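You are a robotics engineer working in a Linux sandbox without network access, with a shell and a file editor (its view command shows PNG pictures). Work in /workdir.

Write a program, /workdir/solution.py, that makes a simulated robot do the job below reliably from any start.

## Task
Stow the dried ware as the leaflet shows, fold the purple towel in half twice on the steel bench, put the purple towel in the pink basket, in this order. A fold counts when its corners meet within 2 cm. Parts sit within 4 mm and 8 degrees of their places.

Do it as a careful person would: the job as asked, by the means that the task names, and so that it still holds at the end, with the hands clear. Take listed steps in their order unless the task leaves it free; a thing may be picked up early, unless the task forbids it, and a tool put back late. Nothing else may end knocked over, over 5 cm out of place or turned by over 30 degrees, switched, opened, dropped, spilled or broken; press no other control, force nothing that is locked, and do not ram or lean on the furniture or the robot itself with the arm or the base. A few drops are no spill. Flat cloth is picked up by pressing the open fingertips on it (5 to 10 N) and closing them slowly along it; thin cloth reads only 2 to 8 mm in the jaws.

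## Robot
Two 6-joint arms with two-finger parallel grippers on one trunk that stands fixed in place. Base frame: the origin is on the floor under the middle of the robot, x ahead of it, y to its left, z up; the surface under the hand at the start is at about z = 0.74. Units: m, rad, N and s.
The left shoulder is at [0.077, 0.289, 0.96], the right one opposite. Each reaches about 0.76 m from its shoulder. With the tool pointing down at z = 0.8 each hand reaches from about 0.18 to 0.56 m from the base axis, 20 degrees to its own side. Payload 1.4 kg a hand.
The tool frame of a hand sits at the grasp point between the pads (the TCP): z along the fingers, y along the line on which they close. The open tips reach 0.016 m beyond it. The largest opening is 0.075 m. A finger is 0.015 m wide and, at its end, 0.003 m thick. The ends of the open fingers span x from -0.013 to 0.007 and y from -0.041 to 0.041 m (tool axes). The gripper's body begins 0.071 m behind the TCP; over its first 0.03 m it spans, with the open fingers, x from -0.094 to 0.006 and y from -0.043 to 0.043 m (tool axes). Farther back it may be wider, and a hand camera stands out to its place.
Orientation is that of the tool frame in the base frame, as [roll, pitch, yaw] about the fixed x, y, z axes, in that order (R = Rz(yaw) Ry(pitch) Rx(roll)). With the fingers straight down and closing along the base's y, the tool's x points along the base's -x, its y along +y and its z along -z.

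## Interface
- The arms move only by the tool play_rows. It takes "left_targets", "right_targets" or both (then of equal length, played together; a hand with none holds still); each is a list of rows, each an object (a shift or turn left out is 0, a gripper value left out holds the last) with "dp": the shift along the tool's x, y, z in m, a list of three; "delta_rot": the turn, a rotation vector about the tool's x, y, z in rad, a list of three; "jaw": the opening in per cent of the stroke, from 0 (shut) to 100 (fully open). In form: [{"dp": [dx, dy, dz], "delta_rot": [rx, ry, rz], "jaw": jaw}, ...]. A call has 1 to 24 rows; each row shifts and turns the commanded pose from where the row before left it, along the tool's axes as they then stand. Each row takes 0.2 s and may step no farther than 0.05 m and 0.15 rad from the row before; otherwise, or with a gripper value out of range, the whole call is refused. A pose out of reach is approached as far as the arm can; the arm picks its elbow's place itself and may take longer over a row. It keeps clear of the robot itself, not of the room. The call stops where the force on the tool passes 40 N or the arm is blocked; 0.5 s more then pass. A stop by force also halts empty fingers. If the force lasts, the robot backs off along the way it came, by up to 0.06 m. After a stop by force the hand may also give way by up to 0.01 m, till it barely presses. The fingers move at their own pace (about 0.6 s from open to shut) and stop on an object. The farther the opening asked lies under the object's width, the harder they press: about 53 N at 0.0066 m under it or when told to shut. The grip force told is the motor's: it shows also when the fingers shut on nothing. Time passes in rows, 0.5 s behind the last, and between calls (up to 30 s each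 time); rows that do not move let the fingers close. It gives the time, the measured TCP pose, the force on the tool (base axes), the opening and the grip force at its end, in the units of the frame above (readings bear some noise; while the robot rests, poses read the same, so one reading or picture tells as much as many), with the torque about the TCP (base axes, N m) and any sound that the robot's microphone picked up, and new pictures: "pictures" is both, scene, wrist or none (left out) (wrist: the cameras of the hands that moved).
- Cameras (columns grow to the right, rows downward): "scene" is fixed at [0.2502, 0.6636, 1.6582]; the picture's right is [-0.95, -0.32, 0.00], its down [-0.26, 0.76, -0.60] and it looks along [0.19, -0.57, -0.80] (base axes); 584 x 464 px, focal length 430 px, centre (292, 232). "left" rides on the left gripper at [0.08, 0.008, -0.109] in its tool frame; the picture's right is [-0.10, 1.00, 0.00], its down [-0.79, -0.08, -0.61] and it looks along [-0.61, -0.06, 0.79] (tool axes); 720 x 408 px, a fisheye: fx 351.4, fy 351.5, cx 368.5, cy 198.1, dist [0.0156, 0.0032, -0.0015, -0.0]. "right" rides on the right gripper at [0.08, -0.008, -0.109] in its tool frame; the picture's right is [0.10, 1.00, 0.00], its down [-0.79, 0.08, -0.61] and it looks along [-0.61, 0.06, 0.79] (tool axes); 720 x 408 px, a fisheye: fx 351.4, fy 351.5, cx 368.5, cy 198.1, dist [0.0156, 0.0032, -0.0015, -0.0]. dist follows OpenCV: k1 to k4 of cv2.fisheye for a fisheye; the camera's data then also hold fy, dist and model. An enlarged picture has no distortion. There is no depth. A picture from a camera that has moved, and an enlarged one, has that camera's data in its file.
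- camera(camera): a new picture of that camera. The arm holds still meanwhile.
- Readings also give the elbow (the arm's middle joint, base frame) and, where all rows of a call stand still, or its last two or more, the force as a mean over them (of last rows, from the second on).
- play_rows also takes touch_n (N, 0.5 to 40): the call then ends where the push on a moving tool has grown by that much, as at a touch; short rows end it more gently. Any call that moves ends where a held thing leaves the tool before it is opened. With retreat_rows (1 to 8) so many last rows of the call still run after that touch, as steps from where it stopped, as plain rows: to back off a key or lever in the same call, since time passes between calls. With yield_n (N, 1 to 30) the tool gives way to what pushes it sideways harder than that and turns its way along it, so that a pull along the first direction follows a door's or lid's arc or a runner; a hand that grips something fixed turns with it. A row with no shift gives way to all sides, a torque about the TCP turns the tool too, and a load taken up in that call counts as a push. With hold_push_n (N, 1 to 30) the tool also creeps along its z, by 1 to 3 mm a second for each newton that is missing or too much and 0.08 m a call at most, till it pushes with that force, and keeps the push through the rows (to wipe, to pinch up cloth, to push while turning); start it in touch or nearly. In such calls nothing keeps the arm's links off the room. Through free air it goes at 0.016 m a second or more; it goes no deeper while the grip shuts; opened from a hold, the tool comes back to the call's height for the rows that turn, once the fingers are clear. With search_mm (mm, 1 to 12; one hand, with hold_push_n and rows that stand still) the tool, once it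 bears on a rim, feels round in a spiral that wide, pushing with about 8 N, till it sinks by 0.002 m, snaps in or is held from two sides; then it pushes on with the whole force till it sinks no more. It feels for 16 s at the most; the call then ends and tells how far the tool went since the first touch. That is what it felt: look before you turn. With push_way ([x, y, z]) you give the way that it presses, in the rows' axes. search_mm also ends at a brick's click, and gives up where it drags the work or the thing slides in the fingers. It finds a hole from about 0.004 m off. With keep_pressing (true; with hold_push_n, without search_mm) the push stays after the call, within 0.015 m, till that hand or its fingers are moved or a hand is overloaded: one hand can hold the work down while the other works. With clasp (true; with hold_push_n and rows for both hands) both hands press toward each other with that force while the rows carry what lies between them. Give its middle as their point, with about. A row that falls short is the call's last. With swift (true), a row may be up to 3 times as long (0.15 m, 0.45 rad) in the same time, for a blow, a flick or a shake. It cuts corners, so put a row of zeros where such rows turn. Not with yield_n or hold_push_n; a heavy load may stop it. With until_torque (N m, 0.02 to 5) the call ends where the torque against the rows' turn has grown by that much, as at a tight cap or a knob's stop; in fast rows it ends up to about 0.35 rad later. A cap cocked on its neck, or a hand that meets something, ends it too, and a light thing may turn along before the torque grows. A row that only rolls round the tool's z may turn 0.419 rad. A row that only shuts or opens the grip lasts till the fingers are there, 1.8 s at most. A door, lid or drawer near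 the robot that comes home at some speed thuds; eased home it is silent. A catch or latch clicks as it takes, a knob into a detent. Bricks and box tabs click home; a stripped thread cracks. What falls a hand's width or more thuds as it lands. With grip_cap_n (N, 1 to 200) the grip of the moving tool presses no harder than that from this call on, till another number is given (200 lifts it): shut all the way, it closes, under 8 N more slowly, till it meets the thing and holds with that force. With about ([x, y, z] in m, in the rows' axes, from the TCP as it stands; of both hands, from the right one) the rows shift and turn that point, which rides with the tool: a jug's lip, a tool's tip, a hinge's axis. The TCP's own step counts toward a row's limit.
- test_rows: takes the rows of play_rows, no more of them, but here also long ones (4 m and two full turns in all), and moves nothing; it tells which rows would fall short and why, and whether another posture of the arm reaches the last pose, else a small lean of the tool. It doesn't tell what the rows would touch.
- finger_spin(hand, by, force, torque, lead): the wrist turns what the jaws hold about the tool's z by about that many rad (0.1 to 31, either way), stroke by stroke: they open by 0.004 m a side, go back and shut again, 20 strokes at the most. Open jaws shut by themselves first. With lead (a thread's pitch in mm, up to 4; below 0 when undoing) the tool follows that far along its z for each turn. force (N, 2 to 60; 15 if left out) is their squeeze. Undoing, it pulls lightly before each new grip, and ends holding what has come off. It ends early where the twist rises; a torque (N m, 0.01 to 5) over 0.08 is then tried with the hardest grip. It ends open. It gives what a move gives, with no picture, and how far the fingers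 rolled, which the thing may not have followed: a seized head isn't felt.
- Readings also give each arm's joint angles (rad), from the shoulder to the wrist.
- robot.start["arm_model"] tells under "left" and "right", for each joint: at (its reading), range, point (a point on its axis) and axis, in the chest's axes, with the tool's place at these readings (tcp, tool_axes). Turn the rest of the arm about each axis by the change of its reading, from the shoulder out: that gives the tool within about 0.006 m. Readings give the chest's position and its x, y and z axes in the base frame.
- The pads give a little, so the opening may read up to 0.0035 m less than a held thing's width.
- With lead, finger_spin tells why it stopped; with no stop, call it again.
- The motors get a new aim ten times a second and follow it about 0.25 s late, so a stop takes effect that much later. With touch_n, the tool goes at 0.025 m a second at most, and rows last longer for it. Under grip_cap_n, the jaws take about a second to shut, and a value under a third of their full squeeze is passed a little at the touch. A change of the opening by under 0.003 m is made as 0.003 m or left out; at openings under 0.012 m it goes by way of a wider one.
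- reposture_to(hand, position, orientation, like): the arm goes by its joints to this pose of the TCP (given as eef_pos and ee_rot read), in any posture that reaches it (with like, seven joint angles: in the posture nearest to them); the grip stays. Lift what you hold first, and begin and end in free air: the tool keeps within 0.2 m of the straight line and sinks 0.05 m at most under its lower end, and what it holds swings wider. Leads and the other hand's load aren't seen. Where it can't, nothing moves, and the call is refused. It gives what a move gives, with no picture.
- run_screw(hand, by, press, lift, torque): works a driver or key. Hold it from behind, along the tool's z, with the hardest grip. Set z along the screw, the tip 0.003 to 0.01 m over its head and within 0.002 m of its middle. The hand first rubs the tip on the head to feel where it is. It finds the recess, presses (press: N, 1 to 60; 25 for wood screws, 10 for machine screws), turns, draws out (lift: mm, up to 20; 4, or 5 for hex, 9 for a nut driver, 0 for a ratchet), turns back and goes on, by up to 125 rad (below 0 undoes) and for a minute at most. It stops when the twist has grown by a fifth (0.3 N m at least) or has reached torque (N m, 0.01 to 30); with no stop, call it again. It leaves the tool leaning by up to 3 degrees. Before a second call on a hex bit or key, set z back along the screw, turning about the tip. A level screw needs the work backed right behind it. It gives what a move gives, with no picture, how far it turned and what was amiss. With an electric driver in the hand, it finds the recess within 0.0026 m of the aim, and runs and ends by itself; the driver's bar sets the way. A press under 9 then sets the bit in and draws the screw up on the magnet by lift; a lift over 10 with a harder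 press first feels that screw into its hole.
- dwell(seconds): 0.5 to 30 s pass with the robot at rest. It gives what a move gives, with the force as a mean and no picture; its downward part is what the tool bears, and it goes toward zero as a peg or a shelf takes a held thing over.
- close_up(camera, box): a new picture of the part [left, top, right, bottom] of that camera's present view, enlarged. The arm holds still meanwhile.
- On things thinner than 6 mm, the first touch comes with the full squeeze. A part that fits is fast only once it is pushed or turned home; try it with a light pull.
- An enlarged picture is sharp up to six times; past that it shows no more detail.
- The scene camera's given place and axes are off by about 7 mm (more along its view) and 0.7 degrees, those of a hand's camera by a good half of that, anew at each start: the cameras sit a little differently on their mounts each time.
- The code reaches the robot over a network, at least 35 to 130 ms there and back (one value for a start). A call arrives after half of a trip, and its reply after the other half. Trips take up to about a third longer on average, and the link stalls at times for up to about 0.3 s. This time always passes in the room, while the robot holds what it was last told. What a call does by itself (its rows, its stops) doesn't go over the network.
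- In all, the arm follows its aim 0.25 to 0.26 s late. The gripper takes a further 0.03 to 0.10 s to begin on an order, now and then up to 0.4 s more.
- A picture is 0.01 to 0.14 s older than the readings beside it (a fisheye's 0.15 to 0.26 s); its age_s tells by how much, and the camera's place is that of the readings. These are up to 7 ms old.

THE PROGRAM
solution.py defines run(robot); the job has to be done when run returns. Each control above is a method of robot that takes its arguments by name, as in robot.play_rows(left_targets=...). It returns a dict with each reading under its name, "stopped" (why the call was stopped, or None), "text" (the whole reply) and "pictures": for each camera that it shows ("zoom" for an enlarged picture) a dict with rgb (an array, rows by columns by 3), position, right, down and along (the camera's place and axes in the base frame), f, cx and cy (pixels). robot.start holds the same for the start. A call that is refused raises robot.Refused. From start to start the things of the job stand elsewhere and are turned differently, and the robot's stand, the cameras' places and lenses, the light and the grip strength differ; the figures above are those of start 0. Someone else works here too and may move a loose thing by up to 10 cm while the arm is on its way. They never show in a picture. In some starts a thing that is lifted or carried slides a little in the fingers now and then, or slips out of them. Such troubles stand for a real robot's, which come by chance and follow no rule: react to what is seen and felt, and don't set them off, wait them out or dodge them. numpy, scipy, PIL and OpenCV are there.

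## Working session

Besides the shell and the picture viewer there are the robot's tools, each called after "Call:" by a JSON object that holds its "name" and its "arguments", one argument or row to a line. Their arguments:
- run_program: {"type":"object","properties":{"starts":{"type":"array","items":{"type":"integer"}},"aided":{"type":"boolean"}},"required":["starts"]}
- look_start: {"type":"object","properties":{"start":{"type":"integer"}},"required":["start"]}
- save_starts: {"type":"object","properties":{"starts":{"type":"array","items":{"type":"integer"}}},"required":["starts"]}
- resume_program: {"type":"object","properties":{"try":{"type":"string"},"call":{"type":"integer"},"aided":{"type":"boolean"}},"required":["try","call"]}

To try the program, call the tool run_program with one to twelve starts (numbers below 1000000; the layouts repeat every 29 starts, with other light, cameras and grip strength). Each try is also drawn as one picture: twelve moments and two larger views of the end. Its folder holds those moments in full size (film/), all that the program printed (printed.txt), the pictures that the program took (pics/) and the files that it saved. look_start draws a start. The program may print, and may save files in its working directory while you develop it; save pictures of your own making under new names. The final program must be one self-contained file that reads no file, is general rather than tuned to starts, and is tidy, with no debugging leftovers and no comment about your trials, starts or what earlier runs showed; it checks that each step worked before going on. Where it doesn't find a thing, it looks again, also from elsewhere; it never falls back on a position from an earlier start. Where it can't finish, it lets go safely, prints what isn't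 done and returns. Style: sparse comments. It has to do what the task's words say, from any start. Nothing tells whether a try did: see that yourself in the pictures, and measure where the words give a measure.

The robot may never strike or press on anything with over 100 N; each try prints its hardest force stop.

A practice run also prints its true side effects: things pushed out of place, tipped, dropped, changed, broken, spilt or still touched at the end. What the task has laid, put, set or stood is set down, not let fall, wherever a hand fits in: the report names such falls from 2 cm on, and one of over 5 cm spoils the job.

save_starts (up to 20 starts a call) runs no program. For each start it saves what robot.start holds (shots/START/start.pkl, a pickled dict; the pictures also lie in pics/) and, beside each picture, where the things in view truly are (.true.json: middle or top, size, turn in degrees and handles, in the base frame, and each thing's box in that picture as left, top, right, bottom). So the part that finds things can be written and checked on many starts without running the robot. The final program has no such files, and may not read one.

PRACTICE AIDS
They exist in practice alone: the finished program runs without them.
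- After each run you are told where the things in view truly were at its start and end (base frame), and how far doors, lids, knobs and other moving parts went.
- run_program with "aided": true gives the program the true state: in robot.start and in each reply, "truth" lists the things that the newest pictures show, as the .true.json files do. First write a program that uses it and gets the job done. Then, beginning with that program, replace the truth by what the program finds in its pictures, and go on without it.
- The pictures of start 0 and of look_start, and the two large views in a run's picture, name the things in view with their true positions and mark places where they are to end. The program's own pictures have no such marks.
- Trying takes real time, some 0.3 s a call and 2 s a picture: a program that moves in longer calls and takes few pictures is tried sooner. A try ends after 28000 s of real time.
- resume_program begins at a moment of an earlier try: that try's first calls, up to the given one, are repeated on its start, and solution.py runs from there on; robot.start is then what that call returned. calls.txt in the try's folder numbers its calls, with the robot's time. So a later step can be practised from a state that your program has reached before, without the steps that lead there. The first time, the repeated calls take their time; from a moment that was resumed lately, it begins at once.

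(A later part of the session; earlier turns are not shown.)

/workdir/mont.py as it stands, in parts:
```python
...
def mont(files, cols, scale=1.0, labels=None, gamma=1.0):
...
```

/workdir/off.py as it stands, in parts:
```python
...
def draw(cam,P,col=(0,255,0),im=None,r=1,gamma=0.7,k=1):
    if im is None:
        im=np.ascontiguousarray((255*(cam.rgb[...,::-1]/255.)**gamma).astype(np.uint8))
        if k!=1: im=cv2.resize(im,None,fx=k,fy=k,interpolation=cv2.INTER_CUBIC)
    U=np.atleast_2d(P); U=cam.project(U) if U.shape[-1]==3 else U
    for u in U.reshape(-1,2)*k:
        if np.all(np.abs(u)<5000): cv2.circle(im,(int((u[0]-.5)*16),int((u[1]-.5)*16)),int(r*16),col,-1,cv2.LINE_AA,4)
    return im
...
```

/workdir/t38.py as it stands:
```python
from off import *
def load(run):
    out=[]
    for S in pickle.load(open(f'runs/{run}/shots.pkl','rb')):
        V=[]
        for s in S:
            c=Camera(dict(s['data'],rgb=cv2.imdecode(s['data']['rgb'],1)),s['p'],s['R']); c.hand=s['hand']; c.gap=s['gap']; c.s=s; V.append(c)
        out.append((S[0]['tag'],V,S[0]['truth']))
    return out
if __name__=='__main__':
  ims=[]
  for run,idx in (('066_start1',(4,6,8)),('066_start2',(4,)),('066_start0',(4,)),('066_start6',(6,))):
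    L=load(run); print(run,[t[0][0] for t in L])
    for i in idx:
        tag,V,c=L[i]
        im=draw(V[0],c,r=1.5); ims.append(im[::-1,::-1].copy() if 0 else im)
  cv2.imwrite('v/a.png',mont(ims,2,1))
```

```bash
cd /workdir && for r in 89 87; do grep -vE "box|hems|GAPS $" runs/068_start$r/log.txt | sed -n '3,16p' | cut -c1-150; done; cat > /tmp/v.py <<'E'
import sys; sys.path.insert(0,'/workdir')
from t38 import *
ims=[]
for run in ('068_start89','068_start95'):
    L=load(run); print([t[0][0]+str(len(t[1])) for t in L]); k=[i for i,t in enumerate(L) if t[0]=='corner']
    for i in k[2:4]:
        tag,V,c=L[i]; ims.append(draw(V[0],c,r=1.5)); print((c*1e3).round())
cv2.imwrite('v/a.png',mont(ims,2,1))
E
python3 /tmp/v.py
```

```text
   moved 0.4 tilt 0.3
   moved 0.0 tilt 0.2
   moved 0.4 tilt 0.9
   moved 0.9 tilt 0.3
checkpoint room 57
 119.9 see 373 -127 1 | 345 -31 1 | 236 5 2 | 278 -243 5 open 0.45 top 54 gap 0.0 0.0
   pinches [(20, 22, 1.26), (-10, 12, 0.08)]
slide [ 0.299  -0.1082  0.743 ] [0.3405 0.0337 0.743 ] 0.3961301945815876 0.0 left -135 0
 131.9   pressed 374 -127 1 | 346 -30 1 | 208 7 2 | 278 -243 5 open 0.47 top 46 gap 74.9 0.0
   slid [ 0.3 -1.8]
   slid [1.5 0.5]
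 144.6 see 422 -12 1 | 396 76 1 | 250 150 2 | 302 -105 5 open 0.49 top 49 gap 0.0 0.0
   pinches [(0, 12, 0.0), (0, 12, 0.0)]
   hover [-4.2 -3.9  0. ]
   moved 0.1 tilt 0.2
   moved 0.1 tilt 0.3
   moved 1.3 tilt 0.2
   moved 1.5 tilt 0.3
checkpoint room 57
 123.8 see 358 -175 1 | 330 -80 1 | 221 -44 2 | 263 -292 5 open 0.45 top 54 gap 0.0 0.0
   pinches [(20, 22, 3.67), (-20, 12, 0.36)]
slide [ 0.2832 -0.1562  0.743 ] [ 0.3401 -0.0235  0.743 ] 0.7485949659694029 0.0 right -60 0
 135.9   pressed 359 -177 1 | 335 -79 1 | 214 -55 1 | 263 -292 4 open 0.44 top 41 gap 0.0 74.8
   slid [-0.7 -1.1]
   slid [-0.7 -1.1]
 147.8 see 417 -46 1 | 392 51 1 | 261 78 2 | 332 -169 5 open 0.47 top 45 gap 0.0 0.0
   pinches [(0, 12, 0.0), (0, 12, 0.06)]
   hover [-2.5  1.6  0. ]
['s2', 's2', 'c1', 'c1', 'c1', 'c1', 'c1', 'c1', 's2']
[[413. -94. 742.]
 [388. 142. 743.]
 [250. 187. 853.]
 [238. -79. 849.]]
[[414. -94. 742.]
 [391. 142. 744.]
 [249. 188. 853.]
 [237. -78. 848.]]
['s2', 's2', 'c1', 'c1', 'c1', 'c1', 'c1', 'c1', 's2']
[[407. -90. 742.]
 [378. 142. 747.]
 [239. 188. 850.]
 [235. -81. 852.]]
[[409. -92. 742.]
 [381. 142. 746.]
 [238. 188. 850.]
 [236. -81. 851.]]
```

View /workdir/v/a.png

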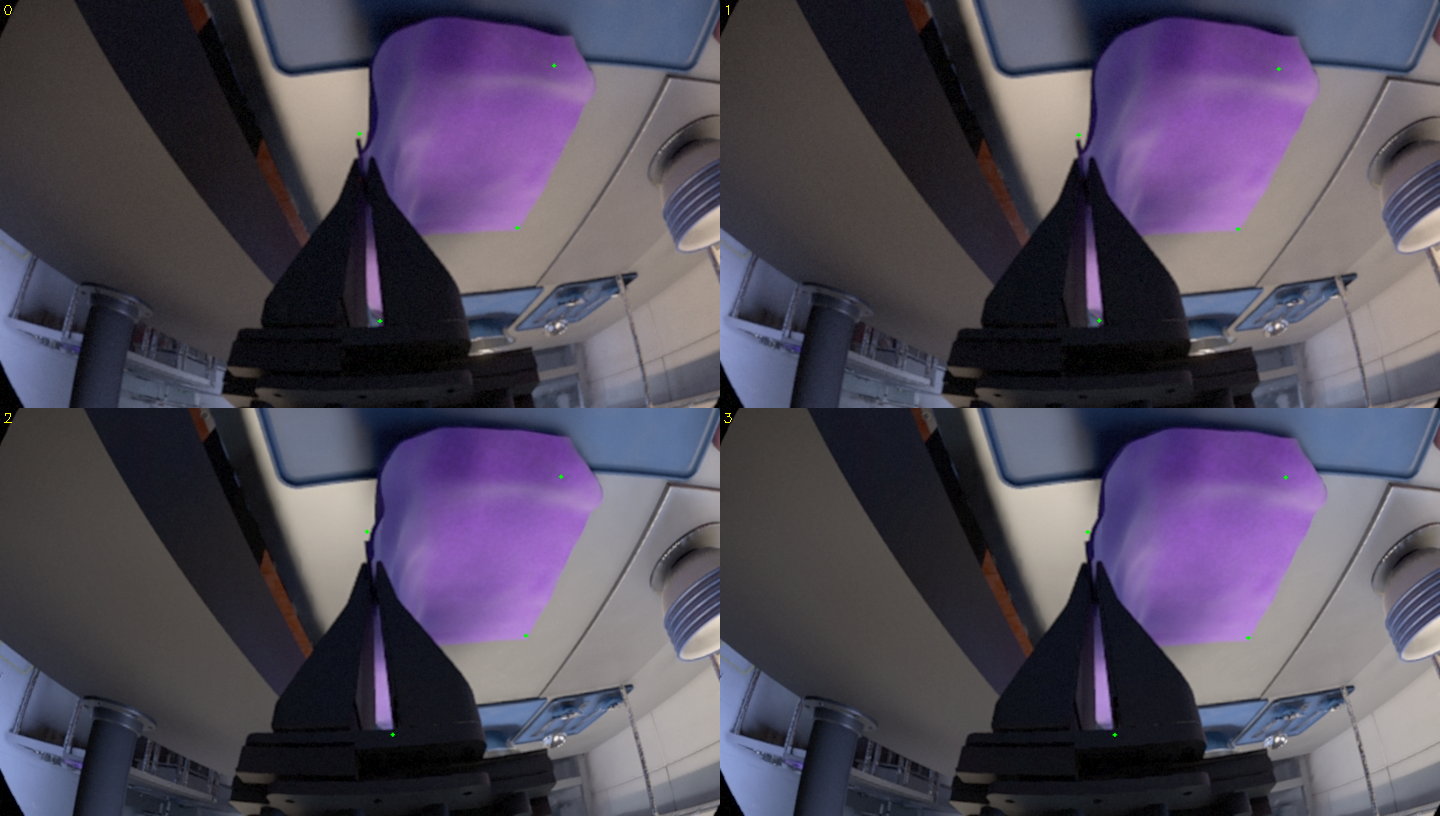

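```bash
cd /workdir && wc -l src/*.py && cat tune.py && cat mk.sh m6.sh e8.py t2.sh
```

```text
   177 src/a_core.py
   209 src/b_arm.py
   427 src/c_sight.py
   246 src/d_room.py
   135 src/dev.py
   424 src/e_ware.py
   334 src/f_ladles.py
    79 src/g_shape.py
   419 src/g_towel.py
    36 src/h_main.py
    55 src/x0.py
  2541 total
F=dict(zoom=0,tries=8,over=.026,x1=.005,y1=.0005,z1=.006,margin=.014,roll=64,roll2=52,z=.0065,z2=.014,out=.009,out2=.003,al=.062,rest=.033,ze=.023,short=.007,dx=0,al3=.045,o2=.013,o3=.017)
#!/bin/bash
# dev build: core + dev helpers + e.py
cat src/[a-h]_*.py src/dev.py ${1:-e.py} > solution.py; python3 -m py_compile solution.py
#!/bin/bash
# m6.sh 058_start1 'dict(zoom=1)'
cat tune.py > /tmp/e.py; echo "CK='$1'; X=dict($2)" >> /tmp/e.py; cat ${3:-e6.py} >> /tmp/e.py; ./mk.sh /tmp/e.py
def run(robot):
  robot=Tape(robot); T0=time.time(); TUNE.update(F); V=variant(CK); TUNE.update(X['v'][V%len(X['v'])]); log(V,X['v'][V%len(X['v'])])
  try:
    b=Robot(robot); room=surveyed(b)
    for c in robot.calls: towel(c[2],room)
    room.sxy=STANDXY[0]
    quick(room); b.dwell(); checkpoint('room',robot,room)
    Folding(room).run()
  except (Again,GiveUp) as e: log('END',e,b.reply['text'][b.reply['text'].find('hand out')-6:][:200])
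  finally: log('wall',time.time()-T0,'cpu',time.process_time()); robot.save(); pickle.dump(SHOTS,open('shots.pkl','wb'))
#!/bin/bash
n=${1:-$(ls runs | tail -1 | cut -c1-3)}
for d in $(for x in runs/${n}_*; do echo "$(head -1 $x/log.txt | cut -d' ' -f1) $x"; done | sort -n | cut -d' ' -f2); do echo "== ${d:5} $(head -1 $d/log.txt | cut -c1-70)"; sed -n '/ far \[/,$p;/END/p' $d/log.txt | grep -E "${2:-GAPS|REL (gap|end|depth|far)|CYC (bef|aft)|AGAIN|END|slide| len }" | sed -e 's/^ *//' -e 's/GAPS //' -e 's/REL //' -e 's/CYC //' -e 's/^far \[.*\] \([0-9.]* [0-9.]* len\)/far \1/' | cut -c1-130; done; date
```

```bash
cd /workdir && cat src/g_towel.py
```

```text
CORNER_GAP, LAYER = 0.035, 0.0013
HANG, BASKET, BASKET_RIM, BASKET_FLOOR = 0.295, 0.2, BENCH + 0.032, BENCH + 0.004


def tips(p, R):
    """The hand's pose that has the lower edge of the fingertips at p."""
    return p - R @ vec(np.clip(-0.025 * R[2, 0], -0.004, 0.004), 0, TIP), R


def box_round(view, p, size):
    corner = np.clip(view.project(p) - size / 2, 0, view.size - size).astype(int)
    return [*corner.tolist(), *(corner + size).tolist()]


def rolled(roll, facing=-90):
    """Tool axes: the fingers, one over the other, point toward facing and a little to its left."""
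    return about(UP, facing + 90) @ about(AHEAD, -roll) @ tool(0, 18)


def trunk_gap(p, R):
    return hand_points(p, R, 0.03)[1][:, 0].min() - 0.185


def awkward(arm, p, R):
    """How ill a place of the fingertips suits an arm: above 3 it cannot be taken."""
    pose = tips(p, R)
    spare = arm.spare(*pose)
    return max(0, 0.3 - spare) + 9 * (spare < 0.08) - 150 * min(0, trunk_gap(*pose))


class Pinch:
    """A pinch across the hem, by a corner; the hem runs along, the side edge inward."""

    def __init__(self, arm, corner, inward, along, swing, lean):
        along = unit(along + np.cross(inward, UP) * np.sign(np.cross(inward, UP) @ along))
        inward = unit(inward - along * (inward @ along))
        self.arm, self.swing, self.lean = arm, swing, lean
        self.p, self.R = at(corner, BENCH + 0.002) + 0.0125 * inward + TUNE['margin'] * along, tool(bearing(along) + swing, lean)
        # Where on the cloth the inner finger takes hold.
        inner = self.p - corner + about(UP, swing) @ inward * CORNER_GAP / 2
        self.depth, self.margin = inner @ inward, inner @ along
        self.cost = awkward(arm, self.p, self.R) + (swing / 35) ** 2 + abs(lean - 12) / 50


class Hem:
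    """Two neighbouring corners; the left hand is for the first."""

    def __init__(self, shape, first, second):
        self.shape, self.corners = shape, (first, second)
        self.middle, chord = (first.p + second.p) / 2, first.p - second.p
        self.yaw = wrap(bearing(chord) - 90)
        length = (second.index - first.index) % len(shape.outline) * Shape.CELL
        self.doubt = (first.doubt + second.doubt + abs(length - SIDE) / 0.03 + abs(self.yaw) / 150
                      + 9 * (not 0.15 < np.linalg.norm(chord) < SIDE + 0.012))

    def pinches(self, arms, middle=None, spin=0.0, leans=(12, 2, 22)):
        """The best pinch for each hand, as the hem lies or after a slide."""
        R, middle = about(UP, spin), self.middle if middle is None else middle
        return [min((Pinch(arm, middle + R @ (c.p - self.middle), *(R @ e for e in (c.back, c.forth)[::arm.sign]), swing, lean)
                     for swing in range(-20, 21, 10) for lean in leans), key=lambda pinch: pinch.cost)
                for arm, c in zip(arms, self.corners)]


class Cloth(Job):
    """Looking at cloth, and pinching, carrying and sliding it."""

    def __init__(self, room):
        super().__init__(room)
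        self.rim = max(tray.p[1] for tray in room.all_of(TRAY)) - 0.155
        self.far, self.lane = min(room.stand.p[0] - 0.125, TUNE.get('far', 0.48)), self.rim + TUNE['over'] + 0.008 - SIDE / 2
        self.last_seen = at(np.median(room.cloth, axis=0) if len(room.cloth) else (self.far - 0.15, self.lane), BENCH)

    def overlook(self, place):
        """Both hands look at a place, from its two sides."""
        paths = {}
        for arm in self.body.arms:
            p = vec(np.clip(place[0] + 0.04, 0.3, self.far - 0.03), np.clip(place[1], -0.3, 0.15) + 0.2 * arm.sign, 0.96)
            paths[arm] = [arm.leaned(at(arm.p, max(arm.p[2], 0.9)), arm.R), arm.leaned(p, tool(-45 * arm.sign), 0.1)]
        self.body.move({arm: path[:1] for arm, path in paths.items()})
        self.body.move({arm: path[1:] for arm, path in paths.items()}, jaw=0, rest=3)
        return [self.room.look(arm) for arm in self.body.arms]

    def see(self):
        """The towel's whole outline."""
        sweep = [vec(x, self.lane + y, BENCH) for y in (0, 0.25, -0.25) for x in (0.3, self.far)]
        for place in [self.last_seen, *sweep]:
            views = []
            with suppress(Again):
                for _ in range(3):
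                    views += self.overlook(place)
                    shape = Shape(views, place)
                    if shape.sure.mean() > 0.97:
                        self.last_seen = shape.middle
                        keep('see', self, views, shape)
                        self.views = views
                        return shape
                    place = shape.outline[~shape.sure].mean(0)
        raise GiveUp("the towel was not found")

    def corner_near(self, views, p, within, above=0.0):
        corner = min(Shape(views, p, z=BENCH + 0.003 + above).corners(), key=lambda c: dist(c.p, p) + 0.005 * c.doubt, default=None)
        keep('corner', self, views, Shape(views, p))
        if corner is None or dist(corner.p, p) > within:
            raise Again("a corner is not where it should be")
        return corner

    def hover(self, places, gap):
        """places: {arm: (fingertips' place, axes)}. Brings the open hands near them, and looks."""
        poses = {arm: tips(p + 0.03 * UP - 0.04 * R[:, 2], R) for arm, (p, R) in places.items()}
        self.body.move({arm: [(at(p, 0.86), R), (p, R)] for arm, (p, R) in poses.items()}, jaw=gap, rest=3)
        return [self.room.look(arm) for arm in places]

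    def press(self, places, thick, push):
        """Sets the open fingertips on the cloth; gives the options that keep them pressed."""
        body, poses = self.body, {arm: tips(p + (0.012 + thick) * UP, R) for arm, (p, R) in places.items()}
        body.move({arm: [pose] for arm, pose in poses.items()}, step=0.02, rest=1)
        for arm, pose in poses.items():
            body.trim(arm, *pose, 0.0015, 1)
        body.move({arm: [(arm.goal()[0] - (0.012 + 0.7 * thick) * UP, None)] for arm in poses}, step=0.005)
        options = {"hold_push_n": push, "push_way": unit(sum(-R[2] for _, R in places.values())).tolist()}
        body.play({arm: [{}] * 4 for arm in poses}, **options)
        return options

    def pinch(self, places, thick=0.0, push=6, drift=0 * UP):
        """Presses, and closes the fingers slowly along the cloth; the hand follows by drift per metre of gap."""
        options = self.press(places, thick, push)
        for _ in range(4):
            gap = max(arm.gap for arm in places)
            with suppress(Again):
                self.body.grip(list(places), 0, int(gap / 0.004) + 1, drift * gap, **options)
                break
        tlog('pinched', self.body.reply, self.room)

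    def slide_jaws(self, arm, gap, still, **options):
        """Brings the jaws to a gap; the finger that lies toward still keeps its place."""
        side = arm.R[:, 1] * np.sign(arm.R[:, 1] @ still)
        for _ in range(3):
            with suppress(Again):
                change = arm.gap - gap
                return self.body.grip([arm], gap, int(abs(change) / 0.004) + 1, side * change / 2, **options)

    def clamp(self, corner, inset, layers):
        """The left hand takes all layers flat between its fingers, where they stand out over the tray's rim.
        Gives the place of the fingertips on the cloth."""
        body, arm, P = self.body, self.body.left, TUNE
        here, wide = vec(corner[0] - inset, self.rim, BENCH), 0.04 + 0.005 * layers

        def pose(out, z, gap=wide, roll=P['roll']):
            """By the place of the lower fingertip."""
            return here + vec(0, out, z) - rolled(roll) @ vec(0.002, gap / 2 + 0.002, TIP), rolled(roll)

        self.park(body.right)
        self.travel(arm, *pose(0.055, 0.03), 0.88, jaw=wide, rest=3)
        view = self.room.look(arm)
        rel('before', here, self, AHEAD, ASIDE, 'ABCD')
        P.get('zoom') and tipzoom(self.room, arm)
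        body.go(arm, *pose(0.04, P['z']), step=0.01, rest=1)
        body.trim(arm, *pose(0.04, P['z']), 0.001, 2)
        f0 = arm.force
        body.go(arm, *pose(P['out'], P['z']), step=0.005, rest=1)
        body.trim(arm, *pose(P['out'], P['z']), 0.002, 1)
        log('   REL in', ((arm.p - pose(0, 0)[0]) * 1e3).round(1), arm.force - f0)
        rel('under', here, self, AHEAD, ASIDE, 'ABCD')
        P.get('zoom') and tipzoom(self.room, arm)
        body.go(arm, *pose(P['out'], P['z2']), step=0.003)
        stages = np.linspace((P['out'], P['z2'], wide, P['roll']), (P['out2'], P['z2'], 0, P['roll2']), 13)[1:]
        with suppress(Again):
            body.play({arm: [arm.row_to(arm.chain.pose(arm.solve(*pose(*stage))[0]), stage[2]) for stage in stages] + [{}]})
        rel('shut', here, self, AHEAD, ASIDE, 'ABCD'); log('   REL gap %.1f' % (1e3 * arm.gap), ((arm.p + TIP * arm.R[:, 2] - here) * 1e3).round(1))
        P.get('zoom') and tipzoom(self.room, arm)
        if arm.gap < (layers - 0.4) * LAYER:
            self.slip_off(arm, ASIDE)
            raise Again("not all layers are in the fingers")
        return arm.p + TIP * arm.R[:, 2]

    def slip_off(self, arm, way):
        """Opens, and draws the lower finger out from under the cloth."""
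        self.slide_jaws(arm, 0.028, -UP)
        self.body.shift(arm, 0.02 * way + 0.002 * UP, step=0.005)
        self.body.shift(arm, 0.04 * UP - 0.04 * arm.R[:, 2], step=0.014)

    def held_at(self, arm, p, R):
        """The pose with the fingertips at p, leaned no more than reach and trunk need."""
        poses = (tips(p, about(ASIDE, tilt) @ R) for tilt in range(0, 41, 4))
        pose = next((pose for pose in poses if trunk_gap(*pose) > 0), tips(p, R))
        for _ in range(2):
            pose = tips(p, arm.leaned(*pose, 0.07)[1])
        return pose

    def carry(self, paths, exact=False, **options):
        """paths: {arm: [(fingertips' place, axes), ...]}."""
        paths = {arm: [self.held_at(arm, *pose) for pose in path] for arm, path in paths.items()}
        self.body.move(paths, **{"step": 0.02, "jaw": 0, "rest": 1, **options})
        if exact: tlog('  carried', self.body.reply, self.room)
        if min(arm.gap for arm in paths) < 0.0008:
            raise Again("the towel is not in the fingers")
        for arm in paths if exact else ():
            self.body.trim(arm, *paths[arm][-1], 0.002, 1)

    def let_go(self, arms, gap, by, sweep=0 * UP):
        """Opens while the hands shift, so that the held edge has room to fall, and lifts them."""
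        self.body.grip(arms, gap, 8, by)
        tlog('  opened', self.body.reply, self.room)
        self.body.move({arm: [(arm.goal()[0] + sweep + 0.003 * UP, None), (arm.goal()[0] + sweep + 0.05 * UP, None)]
                        for arm in arms}, step=0.01)

    def slide(self, start, end, spin):
        """Presses the open fingertips on the towel, and moves and turns it on the bench."""
        start, end = at(start, BENCH + 0.003), at(end, BENCH + 0.003)
        cost, arm, facing, lean = min(
            ((awkward(arm, start, tool(facing, lean)) + awkward(arm, end, tool(facing + spin, lean)) + lean / 100, arm, facing, lean)
             for arm in self.body.arms for facing in range(-135, 136, 15) for lean in (0, 12, 24)), key=lambda way: way[0])
        log('slide', start, end, spin, cost, arm.side, facing, lean)
        if cost > 3:
            raise Again("the towel is out of reach")
        self.park(self.other(arm))
        self.travel(arm, *tips(start + 0.07 * UP, tool(facing, lean)), jaw=OPEN)
        options = self.press({arm: (start, tool(facing, lean))}, 0.0, 5)
        tlog('  pressed', self.body.reply, self.room)
        goal = arm.p + tips(end, tool(facing + spin, lean))[0] - tips(start, tool(facing, lean))[0]
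        for _ in range(2):
            if dist(goal, arm.p) > 0.0015:
                self.body.go(arm, arm.goal()[0] + at(goal - arm.p, 0), tool(facing + spin, lean), step=0.008, angle=0.06, rest=2, **options)
            log('   slid', ((arm.p - goal) * 1e3).round(1)[:2])
        self.body.shift(arm, 0.07 * UP, step=0.015)
        self.last_seen = end


class Folding(Cloth):
    """Spreads and folds the towel, and puts it in the basket."""

    def hem_of(self, shape):
        corners = [c for c in shape.corners() if c.doubt < 1.5]
        hem = min((Hem(shape, a, b) for a, b in product(corners, corners) if a is not b), key=lambda h: h.doubt, default=None)
        log('   hems', sorted(round(float(Hem(shape, a, b).doubt), 2) for a, b in product(corners, corners) if a is not b)[:3])
        return hem if hem and hem.doubt < 4 else None

    def arrange(self, hem):
        """Slides the towel to where both hands can take its hem."""
        places = [(vec(x, self.lane + y, BENCH), spin) for x in (0.3, 0.32) for y in (-0.03, 0, 0.03)
                  for spin in np.arange(-30, 31, 10) - hem.yaw]
        middle, spin = min(places, key=lambda o: sum(p.cost for p in hem.pinches(self.body.arms, *o, (12,)))
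                           + 2 * dist(o[0], hem.middle) + abs(o[1]) / 200)
        end = middle + about(UP, spin) @ (hem.shape.middle - hem.middle)
        self.slide(hem.shape.middle, end, np.clip(spin, -90, 90))

    def lay_out(self, pinches):
        """Hangs the towel by its hem and lays half of it down, its left edge over the rim; gives the two corners that lie."""
        hang = lambda: {p.arm: (vec(self.far, self.lane + (SIDE / 2 - p.margin - 0.001) * p.arm.sign, BENCH + HANG),
                                tool(-90 * p.arm.sign + np.clip(p.swing, -10, 10), 15)) for p in pinches}
        self.carry({p.arm: [(p.p + 0.01 * UP, p.R), (p.p + 0.03 * UP, p.R)] for p in pinches}, step=0.01)
        self.carry({p.arm: [(p.p + vec(0.03, 0, 0.07), p.R), (at((p.p + top) / 2, 0.93), blend((top, p.R), (top, R), 0.5)[1])]
                    for p, (top, R) in zip(pinches, hang().values())}, step=0.025, rest=0)
        for attempt in range(4):
            self.carry({arm: [(top - 0.04 * AHEAD, R), (top, R)] for arm, (top, R) in hang().items()}, step=0.025, rest=5)
            self.carry({arm: [(at(top, BENCH + 0.006) + vec(-0.252 * np.sin(t), 0, 0.25 * np.cos(t)), R)
                              for t in np.radians([8, 22, 36, 50, 64])] for arm, (top, R) in hang().items()}, rest=3)
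            with suppress(Again):
                a, b = (self.corner_near([self.room.snap(arm)], vec(self.far - 0.06, self.lane + SIDE / 2 * arm.sign, BENCH), 0.06,
                                         0.003 * (arm.sign > 0)) for arm in hang())
                short = self.rim + TUNE['over'] - a.p[1]
                log('   far', a.p, b.p, round(a.doubt, 2), round(b.doubt, 2), 'len %.0f short %.0f' % (dist(a.p, b.p) * 1e3, short * 1e3))
                rel('far', vec(0, self.rim, 0), self, AHEAD, ASIDE, 'AB')
                flat = abs(dist(a.p, b.p) - SIDE) < 0.012 and max(a.doubt, b.doubt) < 1.3
                if flat and abs(short) < 0.009:
                    return a.p, b.p
                self.lane += 0.8 * (short if flat else self.rim + TUNE['over'] - SIDE + 0.003 - b.p[1])
        raise Again("the towel does not lie flat")

    def first_fold(self, hem):
        arms, pinches = self.body.arms, hem.pinches(self.body.arms)
        log('   pinches', [(p.swing, p.lean, round(float(p.cost), 2)) for p in pinches])
        if max(p.cost for p in pinches) > 0.8:
            return self.arrange(hem)
        views = self.hover({p.arm: (p.p, p.R) for p in pinches}, CORNER_GAP)
        for view, corner in zip(views, hem.corners):
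            seen = self.corner_near([view], corner.p, 0.012).p
            log('   hover', ((seen - corner.p) * 1e3).round(1))
            corner.p = (corner.p + seen) / 2
        pinches = hem.pinches(arms)
        self.pinch({p.arm: (p.p, p.R) for p in pinches})
        if max(arm.gap for arm in arms) > 3 * LAYER:
            raise Again("too much cloth is in the fingers")
        ends = self.lay_out(pinches)
        side = unit(ends[0] - ends[1])
        way, paths = np.cross(side, UP), {}
        for p, end in zip(pinches, ends):
            left = p.arm.sign > 0
            end = at(end, BENCH + 0.014 + TUNE['z1'] * left) - (p.depth + TUNE['x1'] * left) * way + (TUNE['y1'] - p.margin * p.arm.sign) * side
            paths[p.arm] = [(end - 0.108 * (1 - np.sin(t)) * way + 0.078 * np.cos(t) * UP, about(side, -10 * np.sin(t)) @ p.arm.R)
                            for t in np.radians([0, 25, 50, 70, 90])]
        self.carry(paths)
        # The inner fingers pin the cloth while the hem unfolds.
        options = self.press({arm: (path[-1][0] - 0.012 * UP, path[-1][1]) for arm, path in paths.items()}, 0.002, 4)
        self.body.grip(arms, 0.045, 10, 0.021 * way, **options)
        self.body.play({arm: [{}] * 2 for arm in arms}, **options)
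        tlog('  opened', self.body.reply, self.room)
        self.body.move({arm: [(arm.goal()[0] + 0.05 * UP, None)] for arm in arms}, step=0.01)
        self.last_seen = (ends[0] + ends[1]) / 2 - SIDE / 4 * way

    def left_end(self, views, inset, z=0.014):
        """The far corner of the towel's left end, and its edge at some distance from that."""
        shape = Shape(views, vec(self.far - 0.13, self.rim, BENCH), z=BENCH + z)
        keep('end', self, views, shape)
        corner = max(shape.corners(), key=lambda c: c.p @ (0.5, 1, 0), default=None)
        if corner is None or corner.doubt > 2:
            raise Again("the towel's end is not seen")
        edge = shape.outline.take(corner.index + int(inset / Shape.CELL) + np.arange(-6, 7), 0, mode="wrap").mean(0)
        log('   REL end', ((corner.p - (0, self.rim, 0)) * 1e3).round(1)[:2], 'edge %.1f' % ((edge[1] - self.rim) * 1e3), 'doubt %.2f' % corner.doubt)
        rel('true', vec(0, self.rim, 0), self, AHEAD, ASIDE, 'ABCD')
        return corner, edge

    def clampable(self, shape, inset, overhang):
        """The left end's corner and edge, if it stands out over the rim by that much; else slides it so."""
        corner, edge = self.left_end(self.views, inset)
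        _, axes, (long, _) = shape.box()
        spin, excess = -wrap(2 * bearing(axes[:, 0]) - 180) / 2 * (long > 0.2), edge[1] - self.rim - overhang
        if abs(excess) < 0.003 and abs(spin) < 3:
            return corner, edge
        self.slide(shape.middle, edge - excess * ASIDE + about(UP, spin) @ (shape.middle - edge), spin)

    def second_fold(self, corner, edge):
        """The left hand hangs the strip by its left end, lays the other end over the rim, and folds it back."""
        arm, P = self.body.left, TUNE
        held = self.clamp(corner.p, P['al'], 2)
        here, depth = vec(held[0], self.rim, BENCH), edge[1] - held[1]
        log('   REL depth %.1f' % (depth * 1e3))
        path = lambda origin, *stages: {arm: [(origin + vec(0, y, z), rolled(roll)) for y, z, roll in stages]}
        self.carry(path(here, (-0.005, 0.05, 50), (-0.03, 0.15, 40), (-0.03, HANG, 30)), rest=0)
        self.carry(path(here, (0.085, HANG, 30)), step=0.015, rest=6)
        rel('hung', here, self, AHEAD, ASIDE, 'ABCD')
        self.carry(path(here, (0.05, 0.255, 28), (-0.015, 0.225, 26), (-0.075, 0.19, 24), (-0.125, 0.14, 22),
                        (P['rest'] + depth - 0.227, 0.1, 20)), True, step=0.015)
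        rel('laid', here, self, AHEAD, ASIDE, 'ABCD')
        self.carry(path(here, (-0.1, 0.115, 25), (-0.05, 0.1, 35)), step=0.014, rest=3)
        target, _ = self.left_end([self.room.snap(arm)], 0.03, 0.008)
        end = at(target.p, BENCH + P['ze']) + vec(held[0] - corner.p[0] + P['dx'], -0.5 * depth - P['short'], 0)
        self.carry(path(end, (-0.03, 0.05, 50), (0, 0.022, 55), (0, 0, 55)), True, step=0.012)
        rel('tips', arm.p + TIP * arm.R[:, 2], self, AHEAD, ASIDE, 'ABCD')
        P.get('zoom') and tipzoom(self.room, arm, 400)
        self.slip_off(arm, ASIDE)
        self.last_seen = end - SIDE / 4 * ASIDE

    def folds_in(self, shape):
        """How often the outline says that the towel is folded in half."""
        _, _, (long, short) = shape.box()
        log('   box', shape.box()[0], round(bearing(shape.box()[1][:, 0])), '%.0f %.0f' % (long * 1e3, short * 1e3), 'fill %.3f' % (shape.area / long / short))
        if shape.area < 0.83 * long * short:
            return 0
        return 1 if abs(long - SIDE) < 0.015 and abs(short - 0.142) < 0.012 else 2 if long < 0.17 and short > 0.11 else 0

    def find_basket(self):
        """The basket's middle, and the heading of its sides."""
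        arm = self.body.left
        for x, y in product((0.03, -0.15), (0.22, 0.05, 0.35)):
            place, views = self.room.stand.point(x, y, BASKET_RIM - BENCH), []
            with suppress(Again):
                for aside in (0, 15, -15):
                    views += filter(None, [self.view_of(arm, place, aside, 0.4)])
                    shape = Shape(views, place, pink, BASKET_RIM)
                    place, axes, sides = shape.box()
                    keep('basket', self, views, shape)
                    log('   basket', place, bearing(axes[:, 0]), sides, shape.sure.mean())
                    if shape.sure.mean() > 0.8 and sides[1] > 0.18:
                        # The near wall's outside widens the outline; the far rim is true.
                        facing = (bearing(axes[:, 0]) + 45) % 90 - 45
                        return place + heading(facing) * (((shape.outline - place) @ heading(facing)).max() - BASKET / 2), facing
        raise GiveUp("the basket was not found")

    def stow(self, corner, basket, facing):
        """Takes the folded towel by its open end, and lays it in the basket with the spine trailing."""
        arm, P, way = self.body.left, TUNE, heading(facing)
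        log('CYC before', own(self, -90))
        held = self.clamp(corner.p, P['al3'], 4)
        self.carry({arm: [(held + vec(0, y, z), rolled(52)) for y, z in ((-0.01, 0.04), (-0.04, 0.11), (-0.04, 0.17))]}, step=0.015, rest=0)
        log('CYC up    ', own(self, -90))
        origin = at(basket + (SIDE / 4 - P['al3']) * np.cross(UP, way), BASKET_FLOOR)
        path = lambda *stages: {arm: [(origin + x * way + z * UP, rolled(roll, facing)) for x, z, roll in stages]}
        self.carry(path((-0.2, 0.185, 50), (0.05, 0.185, 50)), step=0.025, angle=0.09, rest=4)
        self.carry(path((0.05, 0.135, 50), (0.03, 0.1, 50), (-0.005, 0.055, 46), (-0.033, 0.022, 42), (-0.04, 0.011, 42)), True, step=0.01)
        rel('down', basket, self, way, np.cross(UP, way), 'ABCD')
        P.get('zoom') and tipzoom(self.room, arm, 400)
        self.slip_off(arm, -0.8 * way)
        rel('left', basket, self, way, np.cross(UP, way), 'ABCD')
        log('CYC after ', own(self, facing))
        self.last_seen = basket

    def put_down(self):
        """After a mishap: lowers what is in the fingers, and lets go."""
        arms = [arm for arm in self.body.arms if 0.0008 < arm.gap < 0.015]
        for arm in self.body.arms:
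            arm.aim = arm.read_pose()
        if arms:
            with suppress(Again):
                self.carry({arm: [(vec(max(arm.p[0] - 0.7 * (arm.p[2] - BENCH), 0.26), arm.p[1], BENCH + 0.012), arm.R)] for arm in arms})
        with suppress(Again):
            self.let_go([arm for arm in self.body.arms if arm.p[2] < 0.9] or self.body.arms, 0.04, 0.003 * UP)

    def run(self):
        for _ in range(TUNE.get('tries', 14)):
            shape = self.see()
            folds = self.folds_in(shape)
            try:
                if folds == 2:
                    if end := self.clampable(shape, TUNE['al3'], TUNE['o3']):
                        return self.stow(end[0], *self.find_basket())
                elif folds == 1:
                    if end := self.clampable(shape, TUNE['al'], TUNE['o2']):
                        self.second_fold(*end)
                elif hem := self.hem_of(shape):
                    self.first_fold(hem)
                else:
                    break
            except Again as why:
                log('   AGAIN', why)
                self.put_down()
        raise GiveUp("the towel could not be folded")
```

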